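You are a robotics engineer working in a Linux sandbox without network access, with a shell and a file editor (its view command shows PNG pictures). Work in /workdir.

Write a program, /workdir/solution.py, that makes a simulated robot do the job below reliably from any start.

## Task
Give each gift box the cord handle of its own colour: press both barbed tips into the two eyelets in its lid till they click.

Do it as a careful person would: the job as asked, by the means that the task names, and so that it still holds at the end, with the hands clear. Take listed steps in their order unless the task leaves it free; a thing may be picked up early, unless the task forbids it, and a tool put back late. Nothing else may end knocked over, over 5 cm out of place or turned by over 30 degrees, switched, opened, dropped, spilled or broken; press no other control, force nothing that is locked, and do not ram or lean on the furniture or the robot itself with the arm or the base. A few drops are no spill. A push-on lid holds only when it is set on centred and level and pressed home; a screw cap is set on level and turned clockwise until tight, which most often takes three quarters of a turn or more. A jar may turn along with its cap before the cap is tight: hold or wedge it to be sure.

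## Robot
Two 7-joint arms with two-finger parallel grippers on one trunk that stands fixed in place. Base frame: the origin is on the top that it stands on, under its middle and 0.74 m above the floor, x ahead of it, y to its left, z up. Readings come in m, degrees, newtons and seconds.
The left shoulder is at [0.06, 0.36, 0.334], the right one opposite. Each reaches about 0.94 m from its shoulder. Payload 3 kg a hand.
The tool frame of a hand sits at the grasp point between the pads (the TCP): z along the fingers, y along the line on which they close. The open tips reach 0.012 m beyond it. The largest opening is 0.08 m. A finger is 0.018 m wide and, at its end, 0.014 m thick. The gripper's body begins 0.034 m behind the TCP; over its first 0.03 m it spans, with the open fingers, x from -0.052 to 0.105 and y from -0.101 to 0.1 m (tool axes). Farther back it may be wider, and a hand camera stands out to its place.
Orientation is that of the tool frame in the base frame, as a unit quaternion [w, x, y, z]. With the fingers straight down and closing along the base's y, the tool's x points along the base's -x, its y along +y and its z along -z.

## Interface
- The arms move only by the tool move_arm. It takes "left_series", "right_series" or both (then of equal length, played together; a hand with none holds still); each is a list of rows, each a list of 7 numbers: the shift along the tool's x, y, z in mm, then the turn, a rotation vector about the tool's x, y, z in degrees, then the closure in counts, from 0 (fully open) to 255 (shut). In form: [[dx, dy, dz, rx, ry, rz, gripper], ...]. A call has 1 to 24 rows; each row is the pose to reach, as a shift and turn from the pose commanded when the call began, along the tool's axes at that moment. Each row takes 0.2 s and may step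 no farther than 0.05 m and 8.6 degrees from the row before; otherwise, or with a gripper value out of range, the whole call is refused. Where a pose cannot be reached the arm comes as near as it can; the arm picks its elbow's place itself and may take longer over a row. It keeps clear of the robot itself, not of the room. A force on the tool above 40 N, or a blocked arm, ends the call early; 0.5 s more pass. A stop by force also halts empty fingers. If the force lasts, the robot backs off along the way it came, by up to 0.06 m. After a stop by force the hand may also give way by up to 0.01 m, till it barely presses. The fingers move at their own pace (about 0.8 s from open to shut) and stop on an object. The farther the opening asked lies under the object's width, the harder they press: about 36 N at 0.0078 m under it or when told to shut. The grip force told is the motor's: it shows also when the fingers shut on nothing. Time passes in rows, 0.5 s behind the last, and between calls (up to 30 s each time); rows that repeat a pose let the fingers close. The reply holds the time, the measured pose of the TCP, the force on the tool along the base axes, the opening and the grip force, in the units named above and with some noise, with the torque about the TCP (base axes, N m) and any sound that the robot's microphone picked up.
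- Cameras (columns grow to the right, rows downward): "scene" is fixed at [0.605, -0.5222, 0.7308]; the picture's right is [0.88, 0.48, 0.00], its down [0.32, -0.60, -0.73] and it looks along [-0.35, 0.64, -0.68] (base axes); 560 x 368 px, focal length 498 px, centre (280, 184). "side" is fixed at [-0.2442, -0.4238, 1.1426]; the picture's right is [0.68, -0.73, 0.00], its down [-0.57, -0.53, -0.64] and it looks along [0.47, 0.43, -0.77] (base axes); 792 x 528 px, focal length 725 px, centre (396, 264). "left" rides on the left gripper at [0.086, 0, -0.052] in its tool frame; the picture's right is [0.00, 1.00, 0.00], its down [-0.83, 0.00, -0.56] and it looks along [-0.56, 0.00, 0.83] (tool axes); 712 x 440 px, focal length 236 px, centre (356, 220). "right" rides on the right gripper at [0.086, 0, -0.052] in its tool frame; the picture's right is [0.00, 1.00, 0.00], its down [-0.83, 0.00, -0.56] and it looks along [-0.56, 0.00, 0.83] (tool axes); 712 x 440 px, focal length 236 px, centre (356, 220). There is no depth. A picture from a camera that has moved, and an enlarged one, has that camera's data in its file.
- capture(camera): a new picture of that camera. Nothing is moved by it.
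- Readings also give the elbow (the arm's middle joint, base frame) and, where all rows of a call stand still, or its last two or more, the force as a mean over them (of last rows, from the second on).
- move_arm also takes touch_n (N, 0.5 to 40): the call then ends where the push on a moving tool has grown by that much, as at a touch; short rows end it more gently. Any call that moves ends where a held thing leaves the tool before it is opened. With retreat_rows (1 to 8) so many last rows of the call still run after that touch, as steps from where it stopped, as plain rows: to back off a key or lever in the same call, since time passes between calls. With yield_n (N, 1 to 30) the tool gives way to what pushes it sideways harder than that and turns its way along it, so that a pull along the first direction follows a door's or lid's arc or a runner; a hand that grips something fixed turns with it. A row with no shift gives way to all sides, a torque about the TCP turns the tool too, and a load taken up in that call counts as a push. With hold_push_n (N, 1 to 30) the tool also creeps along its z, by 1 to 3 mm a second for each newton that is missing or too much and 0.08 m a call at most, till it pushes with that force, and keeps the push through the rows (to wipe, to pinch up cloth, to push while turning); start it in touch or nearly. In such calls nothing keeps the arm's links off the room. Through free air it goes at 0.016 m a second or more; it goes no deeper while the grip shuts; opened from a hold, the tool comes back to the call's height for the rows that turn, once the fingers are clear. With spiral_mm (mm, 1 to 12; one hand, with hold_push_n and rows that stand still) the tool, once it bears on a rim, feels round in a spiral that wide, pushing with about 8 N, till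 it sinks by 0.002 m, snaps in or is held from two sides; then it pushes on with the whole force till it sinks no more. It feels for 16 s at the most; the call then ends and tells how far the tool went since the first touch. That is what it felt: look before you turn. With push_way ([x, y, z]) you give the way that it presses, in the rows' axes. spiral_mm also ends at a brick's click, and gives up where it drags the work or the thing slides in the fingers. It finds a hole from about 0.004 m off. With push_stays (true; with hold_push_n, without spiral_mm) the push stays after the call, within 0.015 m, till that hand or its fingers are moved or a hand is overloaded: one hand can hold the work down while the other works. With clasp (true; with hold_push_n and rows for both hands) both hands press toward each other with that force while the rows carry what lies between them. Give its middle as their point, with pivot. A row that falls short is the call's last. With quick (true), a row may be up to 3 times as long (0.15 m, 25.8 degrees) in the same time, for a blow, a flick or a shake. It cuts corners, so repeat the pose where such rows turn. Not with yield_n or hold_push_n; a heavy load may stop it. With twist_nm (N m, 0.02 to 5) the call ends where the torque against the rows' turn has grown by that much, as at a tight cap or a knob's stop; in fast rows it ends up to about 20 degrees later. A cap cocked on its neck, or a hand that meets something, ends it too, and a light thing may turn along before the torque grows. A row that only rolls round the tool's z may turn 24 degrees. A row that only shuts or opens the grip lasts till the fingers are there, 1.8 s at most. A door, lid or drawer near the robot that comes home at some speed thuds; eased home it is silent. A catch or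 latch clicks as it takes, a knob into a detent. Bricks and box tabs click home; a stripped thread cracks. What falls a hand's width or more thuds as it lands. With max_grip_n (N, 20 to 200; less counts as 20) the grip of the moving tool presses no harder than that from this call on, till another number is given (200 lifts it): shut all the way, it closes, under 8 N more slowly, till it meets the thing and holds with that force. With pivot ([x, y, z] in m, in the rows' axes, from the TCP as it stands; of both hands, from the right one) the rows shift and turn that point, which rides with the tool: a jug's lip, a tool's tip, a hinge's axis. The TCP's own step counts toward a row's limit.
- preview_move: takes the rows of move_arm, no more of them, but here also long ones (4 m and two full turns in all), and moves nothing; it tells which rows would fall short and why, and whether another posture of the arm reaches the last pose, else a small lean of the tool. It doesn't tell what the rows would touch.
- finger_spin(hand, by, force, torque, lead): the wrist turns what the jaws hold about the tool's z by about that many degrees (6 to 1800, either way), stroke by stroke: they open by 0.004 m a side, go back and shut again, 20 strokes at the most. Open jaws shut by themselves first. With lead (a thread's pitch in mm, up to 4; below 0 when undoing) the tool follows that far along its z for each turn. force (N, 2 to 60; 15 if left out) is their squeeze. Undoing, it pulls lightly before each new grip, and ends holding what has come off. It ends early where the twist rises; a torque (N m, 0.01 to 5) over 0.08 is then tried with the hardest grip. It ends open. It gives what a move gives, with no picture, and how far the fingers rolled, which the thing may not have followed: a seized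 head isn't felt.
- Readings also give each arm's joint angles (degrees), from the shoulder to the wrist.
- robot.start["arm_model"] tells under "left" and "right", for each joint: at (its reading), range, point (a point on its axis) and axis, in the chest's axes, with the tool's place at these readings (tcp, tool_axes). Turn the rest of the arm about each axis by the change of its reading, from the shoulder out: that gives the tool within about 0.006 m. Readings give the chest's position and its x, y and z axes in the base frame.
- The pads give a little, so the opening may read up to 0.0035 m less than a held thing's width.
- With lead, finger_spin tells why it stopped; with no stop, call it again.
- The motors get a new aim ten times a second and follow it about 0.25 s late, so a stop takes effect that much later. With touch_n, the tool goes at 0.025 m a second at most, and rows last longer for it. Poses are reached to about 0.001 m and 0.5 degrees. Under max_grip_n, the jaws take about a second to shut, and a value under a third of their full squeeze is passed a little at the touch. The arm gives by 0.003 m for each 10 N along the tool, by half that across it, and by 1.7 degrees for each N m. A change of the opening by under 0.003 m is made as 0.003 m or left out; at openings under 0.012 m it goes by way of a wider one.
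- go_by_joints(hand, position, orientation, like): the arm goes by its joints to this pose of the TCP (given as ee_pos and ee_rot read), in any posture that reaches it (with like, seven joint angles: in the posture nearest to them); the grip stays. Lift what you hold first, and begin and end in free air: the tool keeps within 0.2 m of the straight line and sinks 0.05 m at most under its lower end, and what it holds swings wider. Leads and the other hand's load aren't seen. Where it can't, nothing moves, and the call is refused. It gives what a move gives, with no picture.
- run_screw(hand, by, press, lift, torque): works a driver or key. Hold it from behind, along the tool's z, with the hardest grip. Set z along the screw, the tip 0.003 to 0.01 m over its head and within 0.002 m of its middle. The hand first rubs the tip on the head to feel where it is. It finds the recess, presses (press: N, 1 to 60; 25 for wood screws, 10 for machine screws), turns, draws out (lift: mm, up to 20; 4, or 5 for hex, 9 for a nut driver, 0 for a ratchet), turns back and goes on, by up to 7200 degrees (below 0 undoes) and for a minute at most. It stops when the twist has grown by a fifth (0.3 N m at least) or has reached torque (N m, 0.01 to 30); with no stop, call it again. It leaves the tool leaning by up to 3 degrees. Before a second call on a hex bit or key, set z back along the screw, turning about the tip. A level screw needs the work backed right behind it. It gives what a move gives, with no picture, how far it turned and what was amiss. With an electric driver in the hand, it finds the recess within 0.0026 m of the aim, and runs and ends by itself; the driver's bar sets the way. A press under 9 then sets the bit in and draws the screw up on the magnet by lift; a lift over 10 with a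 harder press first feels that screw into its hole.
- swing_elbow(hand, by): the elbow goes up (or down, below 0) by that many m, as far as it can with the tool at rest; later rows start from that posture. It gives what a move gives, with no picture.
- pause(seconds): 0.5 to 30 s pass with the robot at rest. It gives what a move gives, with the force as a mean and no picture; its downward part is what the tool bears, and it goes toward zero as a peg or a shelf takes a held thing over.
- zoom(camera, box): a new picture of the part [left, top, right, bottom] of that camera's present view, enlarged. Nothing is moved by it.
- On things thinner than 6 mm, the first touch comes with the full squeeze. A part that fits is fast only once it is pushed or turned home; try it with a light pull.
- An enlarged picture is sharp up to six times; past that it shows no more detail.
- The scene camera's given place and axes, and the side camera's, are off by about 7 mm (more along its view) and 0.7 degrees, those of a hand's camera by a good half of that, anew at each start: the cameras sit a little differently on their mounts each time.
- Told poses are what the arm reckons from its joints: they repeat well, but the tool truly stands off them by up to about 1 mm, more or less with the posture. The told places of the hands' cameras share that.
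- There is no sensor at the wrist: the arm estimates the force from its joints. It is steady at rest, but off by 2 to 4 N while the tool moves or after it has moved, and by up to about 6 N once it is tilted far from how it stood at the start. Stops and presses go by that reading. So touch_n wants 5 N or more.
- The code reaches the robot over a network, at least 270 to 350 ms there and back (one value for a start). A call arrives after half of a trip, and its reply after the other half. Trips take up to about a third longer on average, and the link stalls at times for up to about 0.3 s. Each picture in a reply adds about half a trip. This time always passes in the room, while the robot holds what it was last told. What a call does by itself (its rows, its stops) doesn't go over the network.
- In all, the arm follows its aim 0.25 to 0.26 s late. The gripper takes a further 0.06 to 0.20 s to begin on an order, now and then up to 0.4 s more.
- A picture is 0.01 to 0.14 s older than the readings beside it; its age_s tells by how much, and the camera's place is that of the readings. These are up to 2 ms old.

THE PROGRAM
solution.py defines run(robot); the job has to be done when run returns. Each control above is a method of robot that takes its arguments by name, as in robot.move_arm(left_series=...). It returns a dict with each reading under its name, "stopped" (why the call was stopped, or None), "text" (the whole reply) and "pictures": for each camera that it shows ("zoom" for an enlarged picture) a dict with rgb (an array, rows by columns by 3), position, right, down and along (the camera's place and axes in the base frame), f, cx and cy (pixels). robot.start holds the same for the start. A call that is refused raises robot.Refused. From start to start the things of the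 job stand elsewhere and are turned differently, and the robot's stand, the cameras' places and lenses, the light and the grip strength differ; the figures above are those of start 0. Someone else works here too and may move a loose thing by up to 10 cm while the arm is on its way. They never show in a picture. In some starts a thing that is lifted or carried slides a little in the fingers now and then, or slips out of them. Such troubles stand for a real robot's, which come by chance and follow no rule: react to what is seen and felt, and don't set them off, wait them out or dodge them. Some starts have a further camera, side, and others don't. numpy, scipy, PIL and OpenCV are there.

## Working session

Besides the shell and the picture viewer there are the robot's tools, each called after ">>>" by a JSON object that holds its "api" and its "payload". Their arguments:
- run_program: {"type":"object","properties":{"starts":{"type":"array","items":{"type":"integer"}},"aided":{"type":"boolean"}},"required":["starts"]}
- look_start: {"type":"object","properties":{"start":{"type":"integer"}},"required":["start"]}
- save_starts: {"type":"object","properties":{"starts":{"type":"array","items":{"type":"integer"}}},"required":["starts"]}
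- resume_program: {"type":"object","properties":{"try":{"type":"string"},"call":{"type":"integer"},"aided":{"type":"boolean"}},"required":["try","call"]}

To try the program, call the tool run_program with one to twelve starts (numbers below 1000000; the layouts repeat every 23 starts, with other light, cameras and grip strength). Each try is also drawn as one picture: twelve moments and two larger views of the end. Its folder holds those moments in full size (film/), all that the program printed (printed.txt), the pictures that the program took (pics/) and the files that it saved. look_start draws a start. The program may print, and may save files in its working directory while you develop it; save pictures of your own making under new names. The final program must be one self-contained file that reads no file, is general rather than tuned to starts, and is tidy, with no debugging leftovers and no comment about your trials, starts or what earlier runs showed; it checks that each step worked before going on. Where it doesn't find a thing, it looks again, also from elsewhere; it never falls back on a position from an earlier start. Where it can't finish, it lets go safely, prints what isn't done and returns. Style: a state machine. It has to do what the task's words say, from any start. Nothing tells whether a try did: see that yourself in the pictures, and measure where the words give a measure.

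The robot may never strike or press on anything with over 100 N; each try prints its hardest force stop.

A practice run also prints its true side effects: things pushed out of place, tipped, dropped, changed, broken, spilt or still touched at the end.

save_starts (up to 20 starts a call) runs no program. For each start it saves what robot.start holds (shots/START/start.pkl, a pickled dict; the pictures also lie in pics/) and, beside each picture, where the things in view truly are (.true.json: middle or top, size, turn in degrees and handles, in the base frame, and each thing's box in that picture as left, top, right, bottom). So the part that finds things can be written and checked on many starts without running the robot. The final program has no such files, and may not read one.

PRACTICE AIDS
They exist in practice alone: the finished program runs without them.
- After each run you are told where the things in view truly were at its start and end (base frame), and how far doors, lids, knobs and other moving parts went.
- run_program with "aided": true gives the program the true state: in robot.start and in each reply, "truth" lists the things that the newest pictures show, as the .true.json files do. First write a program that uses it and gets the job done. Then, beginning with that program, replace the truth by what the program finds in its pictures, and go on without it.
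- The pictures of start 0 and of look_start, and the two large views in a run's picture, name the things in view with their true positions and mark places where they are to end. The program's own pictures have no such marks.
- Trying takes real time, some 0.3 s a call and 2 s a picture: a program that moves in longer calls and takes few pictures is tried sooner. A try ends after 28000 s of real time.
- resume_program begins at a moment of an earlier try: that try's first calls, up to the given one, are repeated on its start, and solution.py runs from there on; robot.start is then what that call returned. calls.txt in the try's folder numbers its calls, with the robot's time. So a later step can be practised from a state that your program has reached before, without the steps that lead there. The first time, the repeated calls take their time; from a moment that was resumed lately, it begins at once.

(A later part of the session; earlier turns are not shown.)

```bash
cd /workdir && ls && wc -l src/* && cat src/a_head.py && cat build.sh
```

```text
build.sh
dev
lg.sh
montage.py
mp.py
pics
runs
shots
solution.py
src
start0
  153 src/a_head.py
  361 src/b_view.py
  187 src/c_arm.py
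  404 src/d_world.py
  366 src/e_job.py
 1471 total
"""Give each gift box the cord handle of its own colour.

A tip is taken off the table with leaning fingers, turned barb-down and pressed
into an eyelet till it clicks. While the first tip is carried to its box, the
second is laid out on the table where a hand can take it next.

Lengths are in m and angles in degrees. A hand pose is (x, y, z, heading, tilt).
"""
from dataclasses import dataclass, field, replace
from itertools import product

import cv2
import numpy as np
from scipy.ndimage import gaussian_filter1d, map_coordinates
from scipy.optimize import least_squares, minimize
from scipy.spatial.transform import Rotation

# The things.
USUAL_BOXES = 3
BOX_HALF = np.array([0.060, 0.0375, 0.030])
LID_Z = 0.0605
EYELET_GAP = 0.072
EYELET_RADIUS = 0.0035
SLEEVE_LENGTH = 0.024
SLEEVE_RADIUS = 0.0063
BARB_LENGTH = 0.012
TIP_LENGTH = SLEEVE_LENGTH + BARB_LENGTH
CORD_LENGTH = 0.21
# A tip's outline: how far behind the nose, and how far from the axis.
TIP_PROFILE = np.array([(0, 0), (0, 1.55), (4, 2.9), (4, 2.2), (8, 2.9), (8, 2.2), (12, 2.9),
                        (12, 5.15), (13, 6.0), (31.1, 6.0), (36.15, 3.05), (36.15, 0)]) / 1000

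# The hand.
CAMERA_AT = np.array([0.086, 0.0, -0.052])
CAMERA_AXES = np.array([[0.0, 1.0, 0.0], [-0.827, 0.0, -0.562], [-0.562, 0.0, 0.827]]).T
PARK_JOINTS = np.array([0.0, -40.0, 0.0, 100.0, 0.0, 120.0, 0.0])

# The method.
GRIP_BACK = 0.019
OPENING = 0.028
CARRY_Z = 0.34
LAY_OUT = 0.165
TRAIL = 0.18
TIP_LEAN = 10.0
HOVER = 0.028
SLANTS = (42.0, 47.0, 35.0)
PRESS_HEADINGS = np.arange(-150.0, 151.0, 10.0)
# How far out from the eyelet, how high and how much more upright the hand is while the second tip lands.
LAY_OUT_PATH = ((0.175, 0.32, 35), (0.175, 0.245, 30), (0.12, 0.17, 15), (0.06, 0.125, 5))
# Camera places for a view of the table; distance, heading and tilt for views of the eyelets.
VIEWPOINTS = ((0.30, 0.0, 0.50), (0.24, 0.2, 0.40), (0.24, -0.2, 0.40), (0.42, 0.15, 0.42), (0.42, -0.15, 0.42))
CALIBRATION_VIEWS = ((0.2, 0.0, 15.0), (0.27, 55.0, -15.0), (0.2, 0.0, -25.0), (0.27, -55.0, -15.0))
# Where to feel for an eyelet: ahead of and to the left of where it was seen.
SEARCH = np.array([(0, 0), (-1, 0), (1, 0), (-2, 0), (2, 0), (-0.5, 0.8), (0.5, -0.8), (0.5, 0.8), (-0.5, -0.8)]) * 0.0024
DETOUR_COST = 3.5
PATIENCE = 12

UP = np.array([0.0, 0.0, 1.0])
SIDE = np.array([0.0, 1.0, 0.0])
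LEVEL = np.array([1.0, 1.0, 0.0])


# ---------------------------------------------------------------- geometry

def heading(angle):
    """Level unit vector(s) at this angle from the base's x."""
    a = np.radians(angle)
    return np.stack([np.cos(a), np.sin(a), np.zeros_like(a)], -1)


def bearing(vector):
    return float(np.degrees(np.arctan2(vector[1], vector[0])))


def unit(vector):
    return vector / np.linalg.norm(vector, axis=-1, keepdims=True)


def wrap(angle):
    return (angle + 180.0) % 360.0 - 180.0


def lean(angle, tilt):
    """Tool axes with the fingers leaning from straight down toward a heading, the camera behind them."""
    ahead, side = heading(angle), heading(np.add(angle, 90.0))
    t = np.radians(tilt)[..., None]
    x = -np.cos(t) * ahead - np.sin(t) * UP
    z = np.sin(t) * ahead - np.cos(t) * UP
    return np.stack([x, np.broadcast_to(side, x.shape), z], -1)


def frames(poses):
    poses = np.asarray(poses, float)
    return poses[..., :3], lean(poses[..., 3], poses[..., 4])


def pose_with(tool_point, place, angle, tilt):
    """The pose that brings a point of the tool frame to a place."""
    return np.r_[place - lean(angle, tilt) @ tool_point, angle, tilt]


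def raised(pose, by):
    return pose + np.r_[0.0, 0.0, by, 0.0, 0.0]


def at_height(pose, z):
    return raised(pose, z - pose[2])


def backed_off(pose):
    """The pose drawn back along the fingers and a little up."""
    return pose + np.r_[0.025 * UP - 0.06 * lean(*pose[3:])[:, 2], 0.0, 0.0]


def looking_at(target, distance, angle, tilt):
    """The pose that has the target in the middle of the hand camera's picture."""
    return pose_with(CAMERA_AT + distance * CAMERA_AXES[:, 2], target, angle, tilt)


def block_distance(points, centre, angle, half):
    axes = np.array([heading(angle), heading(angle + 90.0), UP]).T
    out = np.abs((points - centre) @ axes) - half
    return np.linalg.norm(np.maximum(out, 0.0), axis=-1) + np.minimum(out.max(-1), 0.0)


def rod_distance(points, start, end, radius):
    start, way = np.asarray(start, float), np.subtract(end, start)
    share = np.clip((points - start) @ way / (way @ way), 0.0, 1.0)
    return np.linalg.norm(points - start - share[..., None] * way, axis=-1) - radius


def block_skin(low, high, spacing=21.0):
    """Points all over a block's faces, as spheres of no radius."""
    ticks = [np.linspace(a, b, int(np.ceil((b - a) / spacing)) + 1) for a, b in zip(low, high)]
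    grid = np.array(list(product(*ticks)))
    skin = grid[((grid == low) | (grid == high)).any(1)]
    return np.c_[skin, np.zeros(len(skin))]


def hand_spheres():
    """The hand, its camera and the wrist as (x, y, z, radius) in the tool frame; the fingers are apart."""
    body = [block_skin((-17, -102, -60), (17, 102, -34)), block_skin((-28, -102, -110), (28, 102, -70)),
            block_skin((-52, -17, -83), (-30, 17, -45)), block_skin((75, -14, -84), (110, 14, -49)),
            [(x, 0, -105 + 0.4 * x, 8) for x in (40, 55, 70)],
            [(0, 0, z, 48) for z in (-130, -165, -200, -235)],
            [(0, y, -145, 25) for y in (-70, 70)]]
    gap = OPENING * 500
    fingers = [(x, side * (gap + y), z, 0) for x in (-9, 9) for side in (-1, 1)
               for y, z in ((0, 12), (14, 12), (14, -6), (26, -24))]
    return np.vstack(body) / 1000, np.array(fingers) / 1000


HAND_BODY, HAND_FINGERS = hand_spheres()
#!/bin/bash
cd /workdir; cat src/a_head.py src/b_view.py src/c_arm.py src/d_world.py src/e_job.py > solution.py
if [ "$1" != final ]; then cat dev/dbg.py >> solution.py; fi
python -m py_compile solution.py && rm -rf __pycache__ && wc -l solution.py
```

```bash
cd /workdir && cat src/e_job.py
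```

```text
# ---------------------------------------------------------------- the job

class Job:
    """The state machine: each state is a method that returns the next one, or None at the end."""

    def __init__(self, robot):
        self.arms = [Arm(robot, side) for side in ("right", "left")]
        self.world = World()
        self.plan = None
        self.tip = None
        self.hold = None
        self.tried = []
        self.refused = []

    @property
    def box(self):
        return self.tip.box

    @property
    def open_boxes(self):
        return [box for box in self.world.boxes if box.empty and box.mishaps < PATIENCE]

    # Moves and looks that several states use.

    def rise(self, z):
        if self.arm.place[2] < z - 0.005:
            self.arm.follow([at_height(self.arm.pose, z)])

    def travel(self, joints, anchor=None):
        """Bring the working arm to a posture; tell whether it got there."""
        self.arm.parked = False
        for attempt in range(4):
            ways = routes(self.world, self.arm, self.arm.joints, joints, anchor)
            if not ways and anchor is None:
                self.rise(min(self.arm.place[2] + 0.1, 0.45))
            elif ways and all(self.arm.swing_to(stop) for stop in ways[attempt % len(ways)][1]):
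                return True
            elif self.arm.reply.get("stopped"):
                break
        return False

    def park(self):
        if not self.arm.parked:
            self.rise(0.2)
            self.arm.parked = self.travel(PARK_JOINTS)

    def work_with(self, arm):
        if arm is not self.arm:
            self.park()
            self.arm = arm

    def go_to_any(self, poses):
        """Bring the empty hand to the easiest of these poses; the earlier ones are preferred."""
        plans = rate(self.world, self.arm, [([pose], 0.3 * k, None) for k, pose in enumerate(poses)])
        plans = easiest(replace(plan, cost=plan.cost + effort(self.arm.joints, plan.joints[0])) for plan in plans)
        return any(self.travel(plan.joints[0]) for plan in plans[:2])

    def overview(self, x, y, z):
        """A view of the table from a camera place high over it, or None."""
        if self.go_to_any([pose_with(CAMERA_AT, np.array([x, y, z]), angle, -20.0) for angle in (0.0, 15.0, -15.0)]):
            return self.arm.look(np.array([x - 0.02, y, 0.0]), 0.61 * z)
        return None

    def boxes_moved(self, view):
        """Put each box where the view shows it; tell whether one was far from where it was thought to be."""
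        moved = False
        for box in self.world.boxes:
            seen = find_box(view, box.hue, self.world.chart_foot + 0.02)
            if seen is None:
                continue
            turn = wrap(2 * (seen.angle - box.angle)) / 2
            if np.linalg.norm(seen.middle - box.middle) > 0.014 or abs(turn) > 10.0:
                box.middle, box.angle, moved = seen.middle, box.angle + turn, True
                settle_on_eyelets(view, box, 0.014)
        return moved

    def find_tip_again(self, radius):
        """Look closely where the chosen tip was; tell whether it is still about there."""
        old = self.tip
        traces = Traces(self.arm.look(old.middle, radius), self.box, self.world.boxes, old.middle, radius, radius / 110)
        tip = traces.tip_near(np.r_[old.front[:2], old.angle])
        if tip.score < 0.6 or tip.is_apart_from(old) or abs(wrap(tip.angle - old.angle)) > 20.0:
            return False
        self.tip = tip
        return True

    def still_held(self):
        """Check that the tip is in the fingers, and note how it sits there now."""
        arm = self.arm
        if arm.read("gripper_width") < 0.008:
            return False
        view = arm.look(arm.place + arm.turn @ self.hold.middle, 0.028)
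        self.hold = fit_hold(view, arm.place, arm.turn, self.hold) or replace(self.hold, is_seen=False)
        return True

    def can_press(self):
        return self.hold.is_fit_to_press and (self.hold.is_seen or self.box.mishaps > 3)

    def mishap(self, state):
        self.box.mishaps += 1
        return state

    # The states.

    def start(self):
        """Take both hands up and out of the way."""
        for arm in self.arms:
            arm.set_opening(OPENING)
            arm.follow([at_height(arm.pose, 0.45) - [0.06, 0, 0, 0, 0]])
        for self.arm in self.arms[::-1]:
            self.park()
        return self.find_boxes

    def find_boxes(self):
        """Find the boxes by their colours and their eyelets."""
        world = self.world
        for place in VIEWPOINTS:
            view = self.overview(*place)
            for hue in [] if view is None else vivid_hues(view):
                box = find_box(view, hue, 1.0) if all(abs(wrap(hue - box.hue)) > 25 for box in world.boxes) else None
                if box and settle_on_eyelets(view, box, 0.016):
                    world.boxes.append(box)
            if len(world.boxes) >= USUAL_BOXES:
                break
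        if not world.boxes:
            return self.finish
        world.chart_foot = max(box.corners()[:, 0].max() for box in world.boxes)
        return self.calibrate

    def calibrate(self):
        """Find how each hand's camera sits on its mount, from views of the eyelets."""
        for arm in self.arms:
            self.work_with(arm)
            for _ in range(3):
                view = self.overview(*VIEWPOINTS[0])
                if view is None:
                    continue
                self.boxes_moved(view)
                views, middle = [view], np.mean([box.middle for box in self.world.boxes], 0)
                for far, angle, tilt in CALIBRATION_VIEWS:
                    if self.go_to_any([looking_at(middle, far + more, angle + turn, tilt)
                                       for more, turn in product((0.0, 0.04), (0.0, 10.0, -10.0))]):
                        views.append(arm.look())
                mount = fit_mount(views, np.array([box.eyelet(which) for box in self.world.boxes for which in (0, 1)]))
                if mount is not None:
                    arm.mount = mount
                    break
        return self.survey

    def survey(self):
        """See where the boxes stand and the loose tips lie now."""
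        world = self.world
        if not self.open_boxes:
            return self.finish
        world.tips = []
        for place in VIEWPOINTS:
            view = self.overview(*place)
            if view is None:
                continue
            self.boxes_moved(view)
            for box in world.boxes:
                settle_on_eyelets(view, box, 0.012)
                traces = Traces(view, box, world.boxes, np.array([0.17, 0.0, 0.0]), 0.48, 0.0015)
                known = [tip for tip in world.tips if tip.box is box]
                tips = [tip for tip in traces.tips() if tip.front[0] < world.chart_foot + 0.02
                        and all(tip.is_apart_from(other) for other in known)]
                world.tips += tips[:len(box.empty) - len(known)]
                if not known:
                    world.cords[box] = traces.places
            if all(any(tip.box is box for tip in world.tips) for box in self.open_boxes):
                break
        return self.choose

    def choose(self):
        """Pick a tip, a hand and a way to take it; a handle that is half in is preferred."""
        world, plans = self.world, []
        for box in self.open_boxes:
            tips = [tip for tip in world.tips if tip.box is box]
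            plans += plan_handle(world, self.arms, box, tips) if tips else []
        costs = {tip: crowding(world, tip) - 4.0 * any(tip.box.seated) for tip in world.tips}
        for plan in plans:
            plan.cost += costs[plan.about] + 0.2 * (plan.arm is not self.arm)
            plan.cost += sum(0.5 + 3.0 * plan.is_like(old) for old in self.tried if not plan.about.is_apart_from(old.about))
        if plans:
            self.plan = easiest(plans)[0]
            self.tip = self.plan.about
            return self.approach
        for box in self.open_boxes:
            box.mishaps += PATIENCE // 2
        self.work_with(self.arms[self.arm is self.arms[0]])
        return self.survey

    def approach(self):
        """Come down over the tip, checking on the way that it and the boxes are where they were."""
        plan, arm, first = self.plan, self.plan.arm, self.tip
        self.work_with(arm)
        self.tried.append(plan)
        if not (self.travel(plan.joints[0]) and arm.reaches(plan.poses[1:]) and arm.follow(plan.poses[1:2])):
            return self.mishap(self.choose)
        if self.boxes_moved(arm.look()) or not self.find_tip_again(0.09):
            return self.mishap(self.survey)

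        def grasp():
            return grasp_pose(self.tip, plan.poses[3, 3] + wrap(self.tip.angle - first.angle), plan.poses[3, 4])

        if not (np.isfinite(self.world.hand_cost(arm, *frames([grasp()]))[0]) and arm.follow([raised(grasp(), 0.035)])
                and self.find_tip_again(0.05)):
            return self.mishap(self.let_go)
        arm.follow([raised(grasp(), 0.02), grasp()], touch_n=12.0)
        return self.grasp if np.linalg.norm(arm.place - grasp()[:3]) < 0.005 else self.mishap(self.let_go)

    def grasp(self):
        """Shut the fingers on the sleeve and lift it."""
        arm = self.arm
        arm.grip(0.0)
        if not 0.009 < arm.read("gripper_width") < 0.014:
            return self.mishap(self.let_go)
        self.hold = Hold.of(self.tip, arm.place, arm.turn)
        self.rise(0.05)
        if not self.still_held():
            return self.mishap(self.let_go)
        self.tried.pop()
        self.refused = []
        return self.carry

    def carry(self):
        """Take the tip toward an eyelet, if it sits well in the fingers and there is a way."""
        world, arm, box = self.world, self.arm, self.box
        self.rise(0.13 if any(box.seated) else CARRY_Z)
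        if not self.still_held():
            return self.mishap(self.let_go)
        if not self.can_press():
            return self.lay_down
        if any(box.seated):
            plans = plan_last_eyelet(world, arm, self.hold, box)
        else:
            plans = plan_first_eyelet(world, arm, self.hold, box, lay_outs(world, self.arms, box))
        plans = reached_from(world, arm.joints, self.untried(plans), box.anchor, 10)
        if not plans or len(self.refused) > 3:
            return self.lay_down
        self.plan = plans[0]
        if not (self.travel(self.plan.joints[0], box.anchor) and arm.reaches(self.plan.poses[1:])):
            self.refused.append(self.plan)
            return self.carry
        return self.locate_eyelet

    def untried(self, plans):
        return [plan for plan in plans if not any(plan.is_like(old) for old in self.refused)]

    def locate_eyelet(self):
        """Measure the eyelet with this hand's own camera, and bring the barb over it."""
        arm, box, plan = self.arm, self.box, self.plan
        if not self.still_held():
            return self.mishap(self.let_go)
        if self.boxes_moved(arm.look()):
            return self.mishap(self.carry) if box.mishaps < PATIENCE else self.lay_down
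        view = arm.look(box.middle, 0.06)
        settle_on_eyelets(view, box, 0.012)
        eyelet = find_eyelet(view, box.eyelet(plan.about), 0.006)
        if eyelet is None:
            self.refused.append(plan)
            return self.carry
        box.middle = box.middle + eyelet - box.eyelet(plan.about)
        if not arm.follow([*plan.poses[1:-3], self.over_eyelet(HOVER)], stride=0.025):
            self.refused.append(plan)
            return self.carry
        return self.aim

    def over_eyelet(self, height, off=(0.0, 0.0)):
        """The pose that has the nose so high over the eyelet, and off it by so much ahead and to the left."""
        angle = self.plan.poses[-3, 3]
        shift = off[0] * heading(angle) + off[1] * heading(angle + 90.0) + height * UP
        return self.hold.upright(self.box.eyelet(self.plan.about) + shift, angle)

    def aim(self):
        """With the barb just over the eyelet, check both once more."""
        arm, box, which = self.arm, self.box, self.plan.about
        if not self.still_held():
            return self.mishap(self.let_go)
        if not self.can_press():
            return self.lay_down
        eyelet = find_eyelet(arm.look(box.eyelet(which), 0.02), box.eyelet(which), 0.008)
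        if eyelet is not None:
            side = arm.turn[:, 1]
            box.middle = box.middle + side * LEVEL * (side @ (eyelet - box.eyelet(which)))
        elif self.boxes_moved(arm.look()):
            return self.mishap(self.carry)
        return self.press

    def press(self):
        """Feel for the eyelet, and push the barb in till it clicks."""
        arm = self.arm
        for off in SEARCH:
            if not arm.follow([self.over_eyelet(0.004, off)], stride=0.012):
                break
            if self.push_home():
                self.box.seated[self.plan.about] = True
                return self.let_go
            if arm.read("gripper_width") < 0.008:
                return self.mishap(self.let_go)
        arm.follow([self.over_eyelet(HOVER)])
        self.refused.append(self.plan)
        return self.mishap(self.lay_down)

    def push_home(self):
        """Push down in short steps for as long as the barb goes in; without a click, come back up."""
        arm = self.arm
        top, asked = arm.place[2], 0.0
        nose = top + (arm.turn @ self.hold.nose)[2]
        for step in (0.007, *[0.003] * 8):
            free = arm.nudge(-step * UP)
            asked += step
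            gone = top - arm.place[2]
            depth, spring = LID_Z - (nose - gone), asked - gone
            if "snap" in arm.reply["text"] and depth > BARB_LENGTH / 2:
                arm.nudge(max(spring - 0.001, 0.0) * UP)
                return True
            if not free or spring > (0.015 if depth > 0.0025 else 0.005):
                break
        arm.nudge(asked * UP)
        return False

    def lay_down(self):
        """Lay the tip flat where it can be taken better."""
        world, arm, box = self.world, self.arm, self.box
        self.rise(0.13 if any(box.seated) else CARRY_Z)
        self.refused = []
        plans = plan_lay_down(world, self.arms, arm, self.hold, box)
        for _ in range(4):
            for plan in reached_from(world, arm.joints, self.untried(plans), box.anchor, 12)[:1]:
                if self.travel(plan.joints[0], box.anchor) and arm.reaches(plan.poses[1:]):
                    arm.follow(plan.poses[1:-2], stride=0.025)
                    arm.follow(plan.poses[-2:-1], touch_n=10.0)
                    return self.mishap(self.let_go)
                self.refused.append(plan)
        return self.mishap(self.let_go)

    def let_go(self):
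        """Open the fingers and draw the hand back along them, then up."""
        arm = self.arm
        arm.grip(OPENING)
        clear = backed_off(arm.pose)
        if arm.place[2] < 0.12 and np.isfinite(self.world.hand_cost(arm, *frames([clear]))[0]):
            arm.follow([clear], stride=0.015)
        self.rise(0.2)
        return self.survey

    def finish(self):
        """Take the hands out of the way and tell what isn't done."""
        for self.arm in (self.arm, *self.arms):
            self.park()
        if not self.world.boxes:
            print("Not done: no gift box was found.")
        for box in self.world.boxes:
            if box.empty:
                print(f"Not done: {len(box.empty)} of 2 tips aren't in the box at {box.middle[:2].round(2)}.")
        return None


def run(robot):
    state = Job(robot).start
    while state:
        state = state()
```

```bash
cd /workdir && cat src/d_world.py
```

```text
# ---------------------------------------------------------------- the table and what is on it

@dataclass(eq=False)
class Box:
    hue: float
    middle: np.ndarray
    angle: float
    seated: list = field(default_factory=lambda: [False, False])
    mishaps: int = 0

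    @property
    def empty(self):
        return [which for which in (0, 1) if not self.seated[which]]

    @property
    def anchor(self):
        """Where the cord leaves the tip that is in, or None."""
        return self.eyelet(self.seated.index(True)) + SLEEVE_LENGTH * UP if any(self.seated) else None

    def eyelet(self, which):
        return self.middle + (which - 0.5) * EYELET_GAP * heading(self.angle)

    def corners(self):
        axes = np.array([heading(self.angle), heading(self.angle + 90.0), UP])
        return self.middle * [1, 1, 0.5] + (np.array(list(product((-1, 1), repeat=3))) * BOX_HALF) @ axes


@dataclass(eq=False)
class Tip:
    """A tip that lies flat: the middle of its sleeve's front face and its barb's heading.

    It is covered when another handle lies across its cord.
    """
    box: Box
    front: np.ndarray
    angle: float
    score: float = 0.0
    covered: bool = False

    @property
    def middle(self):
        return self.front - SLEEVE_LENGTH / 2 * heading(self.angle)

    def is_apart_from(self, other):
        return np.linalg.norm(self.middle - other.middle) > 0.011


@dataclass(eq=False)
class Hold:
    """A tip in the fingers: its nose in the tool frame, and its slant from the tool's x toward the tool's z."""
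    nose: np.ndarray
    slant: float
    is_seen: bool = True

    @classmethod
    def of(cls, tip, place, turn):
        axis = heading(tip.angle) @ turn
        nose = (tip.front + BARB_LENGTH * heading(tip.angle) - place) @ turn
        return cls(nose * [1, 0, 1], bearing(axis[::2]))

    @property
    def axis(self):
        return heading(self.slant)[[0, 2, 1]]

    @property
    def middle(self):
        return self.nose - TIP_LENGTH / 2 * self.axis

    @property
    def is_fit_to_press(self):
        """Whether the tip slants so that the hand can set it upright, and stands out far enough."""
        return 27.0 < self.slant < 62.0 and self.nose @ self.axis > 0.026

    def upright(self, place, angle):
        """The hand's pose that has the nose at a place, pointing down."""
        return pose_with(self.nose, place, angle, 90.0 - self.slant - TIP_LEAN)


class World:
    """What the arms have to keep clear of."""

    def __init__(self):
        self.boxes = []
        self.tips = []
        self.cords = {}
        self.chart_foot = 0.52

    def distance(self, points, arm=None):
        """From points to the nearest thing on the table or round it; for an arm, the other arm is one of them."""
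        x, y, z = np.moveaxis(points, -1, 0)
        behind = x - self.chart_foot
        gaps = [np.maximum(0.486 * z - 0.874 * behind, z - 0.235), 0.19 - behind, 0.56 - np.abs(y),
                rod_distance(points, (0, 0, 0), (0, 0, 0.04), 0.06),
                block_distance(points, (-0.015, 0, 0.1), 0.0, (0.1, 0.035, 0.02)),
                rod_distance(points, (0, 0, 0.1), (-0.17, 0, 0.8), 0.03)]
        if arm is not None:
            gaps += [rod_distance(points, *ends, 0.125) for ends in zip(arm.neighbour, arm.neighbour[1:])]
        for box in self.boxes:
            gaps.append(block_distance(points, box.middle * [1, 1, 0.5], box.angle, BOX_HALF))
            gaps += [rod_distance(points, box.eyelet(which), box.eyelet(which) + 0.02 * UP, 0.007)
                     for which in (0, 1) if box.seated[which]]
        return np.min(gaps, 0)

    def hand_cost(self, arm, place, turn):
        """How tight it is for the hand at each tool pose; infinite where it would touch."""
        body = place[:, None] + HAND_BODY[:, :3] @ turn.transpose(0, 2, 1)
        fingers = place[:, None] + HAND_FINGERS[:, :3] @ turn.transpose(0, 2, 1)
        room = (np.minimum(self.distance(body, arm), body[..., 2] + 0.004) - HAND_BODY[:, 3]).min(1)
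        return 2 * squeeze(room, 0.005, 0.025) + squeeze(self.distance(fingers).min(1), 0.001, 0.004)

    def cord_gap(self, start, end, boxes):
        """How far from a line on the table the handles of these boxes keep, but for a few specks."""
        places = np.vstack([np.ones((6, 3))] + [self.cords[box] for box in boxes if box in self.cords])
        return np.partition(rod_distance(places * LEVEL, start * LEVEL, end * LEVEL, 0.0), 5)[5]

    def tangle(self, start, end, box):
        """How likely this box's handle is to catch another when laid along a line: from 0 to 1."""
        gap = self.cord_gap(start, end, [other for other in self.boxes if other is not box])
        return float(np.clip((0.06 - gap) / 0.05, 0.0, 1.0) ** 2)

    def table_room(self, arms, start, end):
        """How far a line on the table keeps from the boxes, the chart and the robot."""
        places = np.linspace(start, end, 6) * LEVEL + 0.03 * UP
        return min(self.distance(places, arm).min() for arm in arms)

    def arm_cost(self, arm, joints):
        links = arm.chain.link_spheres(joints)
        return squeeze(np.minimum(self.distance(links, arm), links[..., 2]).min(1) - 0.065, 0.005, 0.05)


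def squeeze(room, least, ample):
    """A cost that is nothing with ample room, 1 with the least, and infinite below that."""
    return np.where(room < least, np.inf, np.clip((ample - room) / (ample - least), 0.0, 1.0) ** 2)


# ---------------------------------------------------------------- planning

@dataclass(eq=False)
class Plan:
    """Poses for a hand to follow, with the arm's posture at each."""
    cost: float
    arm: Arm
    poses: np.ndarray
    joints: np.ndarray
    about: object = None

    def is_like(self, other):
        off = np.abs(self.poses[-1] - other.poses[-1])
        return self.arm is other.arm and off[:3].max() < 0.03 and np.abs(wrap(off[3:])).max() < 12.0


def easiest(plans):
    return sorted((plan for plan in plans if np.isfinite(plan.cost)), key=lambda plan: plan.cost)


def least_cost(plans):
    return min((plan.cost for plan in plans), default=np.inf)


def rate(world, arm, options, key=0):
    """Plans for those options (path, cost of its own, what it is about) that the arm can follow, easiest first.

    The postures are chosen at the pose numbered key.
    """
    if not options:
        return []
    paths = np.array([option[0] for option in options], float)
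    order = sorted(range(paths.shape[1]), key=lambda k: abs(k - key))
    place, turn = frames(paths)
    tight = np.zeros(len(paths))
    for k in order:
        free = np.isfinite(tight)
        tight[free] = np.maximum(tight[free], world.hand_cost(arm, place[free, k], turn[free, k]))
    index = np.flatnonzero(np.isfinite(tight))
    if not len(index):
        return []
    first, count = arm.chain.seeds(place[index, key], turn[index, key])
    index = np.repeat(index, count)
    joints, strain = np.zeros((len(index), len(order), 7)), np.zeros(len(index))
    for k in order:
        guess = first if k == key else joints[:, k + np.sign(key - k)]
        joints[:, k], margin = arm.chain.solve(place[index, k], turn[index, k], guess, fresh=k == key)
        strain = np.maximum(strain, squeeze(margin, 3.0, 22.0) + world.arm_cost(arm, joints[:, k]))
        keep = np.isfinite(strain)
        index, joints, strain = index[keep], joints[keep], strain[keep]
        if not len(index):
            return []
    total = tight[index] + strain + (joints[:, key, 2] / 150.0) ** 2
    best = {(index[i], *np.round(joints[i, key, 4:] / 90.0)): i for i in np.argsort(-total)}
    return easiest(Plan(total[i] + options[n][1], arm, paths[n], joints[i], options[n][2])
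                   for (n, *_), i in best.items())


def routes(world, arm, start, goal, anchor=None):
    """(cost, postures to go through) for the ways from one posture to another, easiest first.

    With an anchor the hand holds a cord that is fast there, so it stays near it and turns little.
    """
    ends, turns = arm.chain.forward(np.array([start, goal]))[:2]
    cramped = np.isinf(world.hand_cost(arm, ends[:1], turns[:1]) + world.arm_cost(arm, start[None]))[0]
    ways = [[goal]]
    if anchor is None:
        ways += [[(start + goal) / 2 + [swing, -lift, 0, -lift / 2, 0, 0, 0], goal]
                 for lift, swing in product((15, 30), (0, -25, 25))] + [[PARK_JOINTS, goal]]
    for count in (1, 2, 3):
        share = np.arange(1, count + 1)[:, None] / (count + 1)
        places = ends[0] + (ends[1] - ends[0]) * share + 0.02 * UP
        joints, margin = arm.chain.solve(places, turns[0], start + (goal - start) * share, lever=0.0)
        if margin.min() > 2.0:
            ways.append([*joints, goal])

    def cost(way):
        stops = [start, *way]
        joints = np.vstack([np.linspace(a, b, 24 // len(way) + 2)[1:] for a, b in zip(stops, stops[1:])])
        place, turn = arm.chain.forward(joints)[:2]
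        tight = world.hand_cost(arm, place, turn) + world.arm_cost(arm, joints)
        escape = np.argmax(np.isfinite(tight)) if cramped else 0
        total = tight[escape:].max() + 0.5 * escape + 30 * max(ends[:, 2].min() - 0.02 - place[:, 2].min(), 0.0) + 0.1 * len(way)
        if anchor is not None:
            swing = Rotation.from_matrix(turn[:-1].transpose(0, 2, 1) @ turn[1:]).magnitude().sum()
            total += squeeze(CORD_LENGTH - np.linalg.norm(place - anchor, axis=1).max(), 0.025, 0.05)
            total += (np.degrees(swing) / 180.0) ** 4
        return float(total)

    return sorted((way for way in zip(map(cost, ways), ways) if np.isfinite(way[0])), key=lambda way: way[0])


def effort(start, goal):
    return float((((goal - start) / 250.0) ** 2).sum())


def reached_from(world, start, plans, anchor=None, count=6):
    """The easiest of the plans when the way to them from a posture is counted in."""
    plans = easiest(replace(plan, cost=plan.cost + effort(start, plan.joints[0])) for plan in plans)[:count]
    for plan in plans:
        ways = routes(world, plan.arm, start, plan.joints[0], anchor)
        plan.cost += ways[0][0] if ways else np.inf
    return easiest(plans)


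def grasp_pose(tip, angle, tilt):
    """The pose that has the sleeve between the pads and the fingers' lowest edge just off the table."""
    slope = np.radians(abs(tilt))
    place = tip.front - GRIP_BACK * heading(tip.angle)
    return np.r_[place[:2], 0.001 + 0.012 * np.cos(slope) + 0.009 * np.sin(slope), angle, tilt]


def way_down(grasp, box):
    """Straight down to a grasp, from as high as the tip can be lifted again."""
    return [at_height(grasp, 0.14 if any(box.seated) else CARRY_Z), raised(grasp, 0.11), raised(grasp, 0.035), grasp]


def way_in(hold, eyelet, angle):
    """From over the eyelet to the seat, and away along the fingers."""
    seat = hold.upright(eyelet - BARB_LENGTH * UP, angle)
    return [hold.upright(eyelet + HOVER * UP, angle), seat, backed_off(seat)]


def crowding(world, tip):
    """The cost of cords where the fingers close on a tip; another handle's may be lifted along."""
    place, side = tip.front - GRIP_BACK * heading(tip.angle), heading(tip.angle + 90.0)
    own = min(world.cord_gap(place + 0.02 * way, place + 0.026 * way, [tip.box]) for way in (side, -side))
    other = world.cord_gap(place - 0.024 * side, place + 0.024 * side, set(world.boxes) - {tip.box})
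    return 1.5 * (own < 0.008) + 7.0 * (other < 0.014) + 4.0 * tip.covered


def usual_hold(slant):
    """How a tip sits in fingers that took it leaning toward its barb."""
    tip = Tip(None, SLEEVE_RADIUS * UP, 0.0)
    return Hold.of(tip, *frames(grasp_pose(tip, 180.0, -slant)))


def plan_takes(world, arm, tips, slant):
    """Plans for taking any of these tips with the fingers leaning toward the barb."""
    cost = ((slant - SLANTS[0]) / 15.0) ** 2
    return rate(world, arm, [(way_down(grasp_pose(tip, tip.angle + 180.0, -slant), tip.box), cost, tip)
                             for tip in tips], key=3)


def plan_any_take(world, arm, tip):
    """Plans for taking a tip in whatever way there is room for, to lay it down better."""
    options = [(way_down(grasp_pose(tip, tip.angle + turn, tilt), tip.box), (tilt / 60.0) ** 2, tip)
               for turn, tilt in product((0.0, 180.0), (-42, -28, -14, 0, 14, 24))]
    return rate(world, arm, options, key=3)


def plan_last_eyelet(world, arm, hold, box):
    """Plans for pressing a held tip into the eyelet that is left."""
    which, = box.empty
    eyelet = box.eyelet(which)
    to_first = bearing(box.middle - eyelet)
    options = [([hold.upright(eyelet + 0.08 * UP, angle)] + way_in(hold, eyelet, angle),
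                float(abs(wrap(angle + 180.0 - to_first)) < 25.0), which) for angle in PRESS_HEADINGS]
    return rate(world, arm, options, key=2)


def plan_first_eyelet(world, arm, hold, box, ways_out):
    """Plans for letting the hanging tip down on the table and going on from there to an eyelet in view."""
    options = []
    for (which, out, cost), angle in product(ways_out, PRESS_HEADINGS):
        last = way_in(hold, box.eyelet(which), angle)
        hover = last[0]
        path = [np.r_[hover[:2] + far * heading(out)[:2], z, angle, hover[4] - upright]
                for far, z, upright in LAY_OUT_PATH]
        if abs(wrap(out - angle)) >= 75.0:
            options.append((path + last, cost, which))
    return rate(world, arm, options, key=len(LAY_OUT_PATH) + 1)


def tethered_costs(world, arms, tips):
    """For places where the second tip of a box might lie: how hard it would be to take it and press it in."""
    costs = dict.fromkeys(tips, np.inf)
    for arm in arms:
        presses = plan_last_eyelet(world, arm, usual_hold(SLANTS[0]), tips[0].box)
        for take, press in product(plan_takes(world, arm, tips, SLANTS[0]), presses):
            twist = (wrap(press.poses[0, 3] - take.poses[0, 3]) / 130.0) ** 4
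            cost = take.cost + press.cost + effort(take.joints[0], press.joints[0]) + twist
            costs[take.about] = min(costs[take.about], cost)
    return costs


def lay_outs(world, arms, box):
    """For a box without tips: (eyelet, heading from it, cost) for each good way to lay out the second tip."""
    found = []
    for which in (0, 1):
        eyelet = box.eyelet(which)
        tips = [Tip(box, (eyelet + LAY_OUT * heading(out)) * LEVEL + SLEEVE_RADIUS * UP, out)
                for out in range(60, 301, 15)]
        box.seated[which] = True
        costs = np.minimum(list(tethered_costs(world, arms, tips).values()), 8.0)
        box.seated[which] = False
        for tip, cost in zip(tips, np.convolve(np.r_[8.0, costs, 8.0], (0.2, 0.6, 0.2), "valid")):
            line = tip.front - 0.06 * heading(tip.angle), tip.front + 0.02 * heading(tip.angle)
            if world.table_room(arms, *line) > 0.025:
                found.append((which, tip.angle, 0.6 * cost + 6.0 * world.tangle(*line, box)))
    return sorted(found, key=lambda way: way[2])[:8]


def press_costs(world, arms, box):
    """For each arm and slant: how hard it is to press the first tip into a box."""
    ways_out = lay_outs(world, arms, box)
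    return {(arm, slant): least_cost(plan_first_eyelet(world, arm, usual_hold(slant), box, ways_out))
            for arm, slant in product(arms, SLANTS)}


def plan_handle(world, arms, box, tips):
    """Plans for taking one of these tips, with what follows counted in: pressing it in, or else laying it anew."""
    plans = []
    if any(box.seated):
        rest = 3.0
        for arm, slant in product(arms, SLANTS):
            takes = plan_takes(world, arm, tips, slant)
            presses = plan_last_eyelet(world, arm, usual_hold(slant), box) if takes else []
            plans += [replace(take, cost=take.cost + least_cost(reached_from(world, take.joints[0], presses, box.anchor)))
                      for take in takes[:2]]
    else:
        costs = press_costs(world, arms, box)
        rest = min(*costs.values(), 20.0)
        plans += [replace(take, cost=take.cost + cost) for (arm, slant), cost in costs.items()
                  for take in plan_takes(world, arm, tips, slant)]
    plans += [replace(take, cost=take.cost + DETOUR_COST + box.mishaps + rest)
              for arm, tip in product(arms, tips) for take in plan_any_take(world, arm, tip)]
    return easiest(plans)


def better_places(world, arms, box):
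    """(cost, tip, where its cord comes from) for places where a box's tip would lie well."""
    def lying(place, angle):
        return Tip(box, place * LEVEL + SLEEVE_RADIUS * UP, angle)

    if any(box.seated):
        spots = [*product((LAY_OUT,), range(75, 286, 15), (-60, -30, 0, 30, 60)),
                 *product((0.11,), range(90, 271, 30), (135, 180, 225))]
        costs = tethered_costs(world, arms, [lying(box.anchor + far * heading(out), out + turn)
                                             for far, out, turn in spots])
        places = [(cost, tip, box.anchor + 0.08 * unit((tip.front - box.anchor) * LEVEL)) for tip, cost in costs.items()]
    else:
        tips = [lying(np.array([x, y, 0.0]), angle) for x, y, angle in
                product((0.16, 0.22, 0.28, 0.34), np.arange(-0.36, 0.37, 0.08), range(0, 360, 45))]
        costs = dict.fromkeys(tips, np.inf)
        for (arm, slant), press in press_costs(world, arms, box).items():
            for take in plan_takes(world, arm, tips, slant) if slant == SLANTS[0] else []:
                costs[take.about] = min(costs[take.about], 2.0 * take.cost + min(press, 20.0))
        places = [(cost + 0.3 * bool(bend), tip, tip.front - TRAIL * heading(tip.angle + bend))
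                  for (tip, cost), bend in product(costs.items(), (0, -50, 50))]
    return [(cost + 6.0 * world.tangle(source, tip.front, box), tip, source) for cost, tip, source in places
            if np.isfinite(cost) and world.table_room(arms, source, tip.front) > 0.025]


def plan_lay_down(world, arms, arm, hold, box):
    """Plans for laying the held tip where it can be taken and pressed in, with its cord drawn out behind it."""
    backward = hold.axis[0] < 0
    tilt = np.clip(-wrap(hold.slant - 180.0 * backward), -46.0, 24.0)
    options = []
    for cost, tip, source in sorted(better_places(world, arms, box), key=lambda place: place[0])[:150]:
        end = pose_with(hold.nose, tip.front + BARB_LENGTH * heading(tip.angle), tip.angle + 180.0 * (not backward), tilt)
        end[2] = max(end[2], grasp_pose(tip, 0.0, tilt)[2]) + 0.001
        back = np.r_[(source - end[:3])[:2], 0.0, 0.0, 0.0]
        stops = ((0.0, 0.12),) if any(box.seated) else ((1.0, 0.32), (1.0, 0.245), (0.45, 0.115))
        path = [at_height(end + share * back, z) for share, z in stops]
        options.append((path + [raised(end, 0.025), end, backed_off(end)], cost, tip))
    return rate(world, arm, options, key=len(options[0][0]) - 2) if options else []
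```

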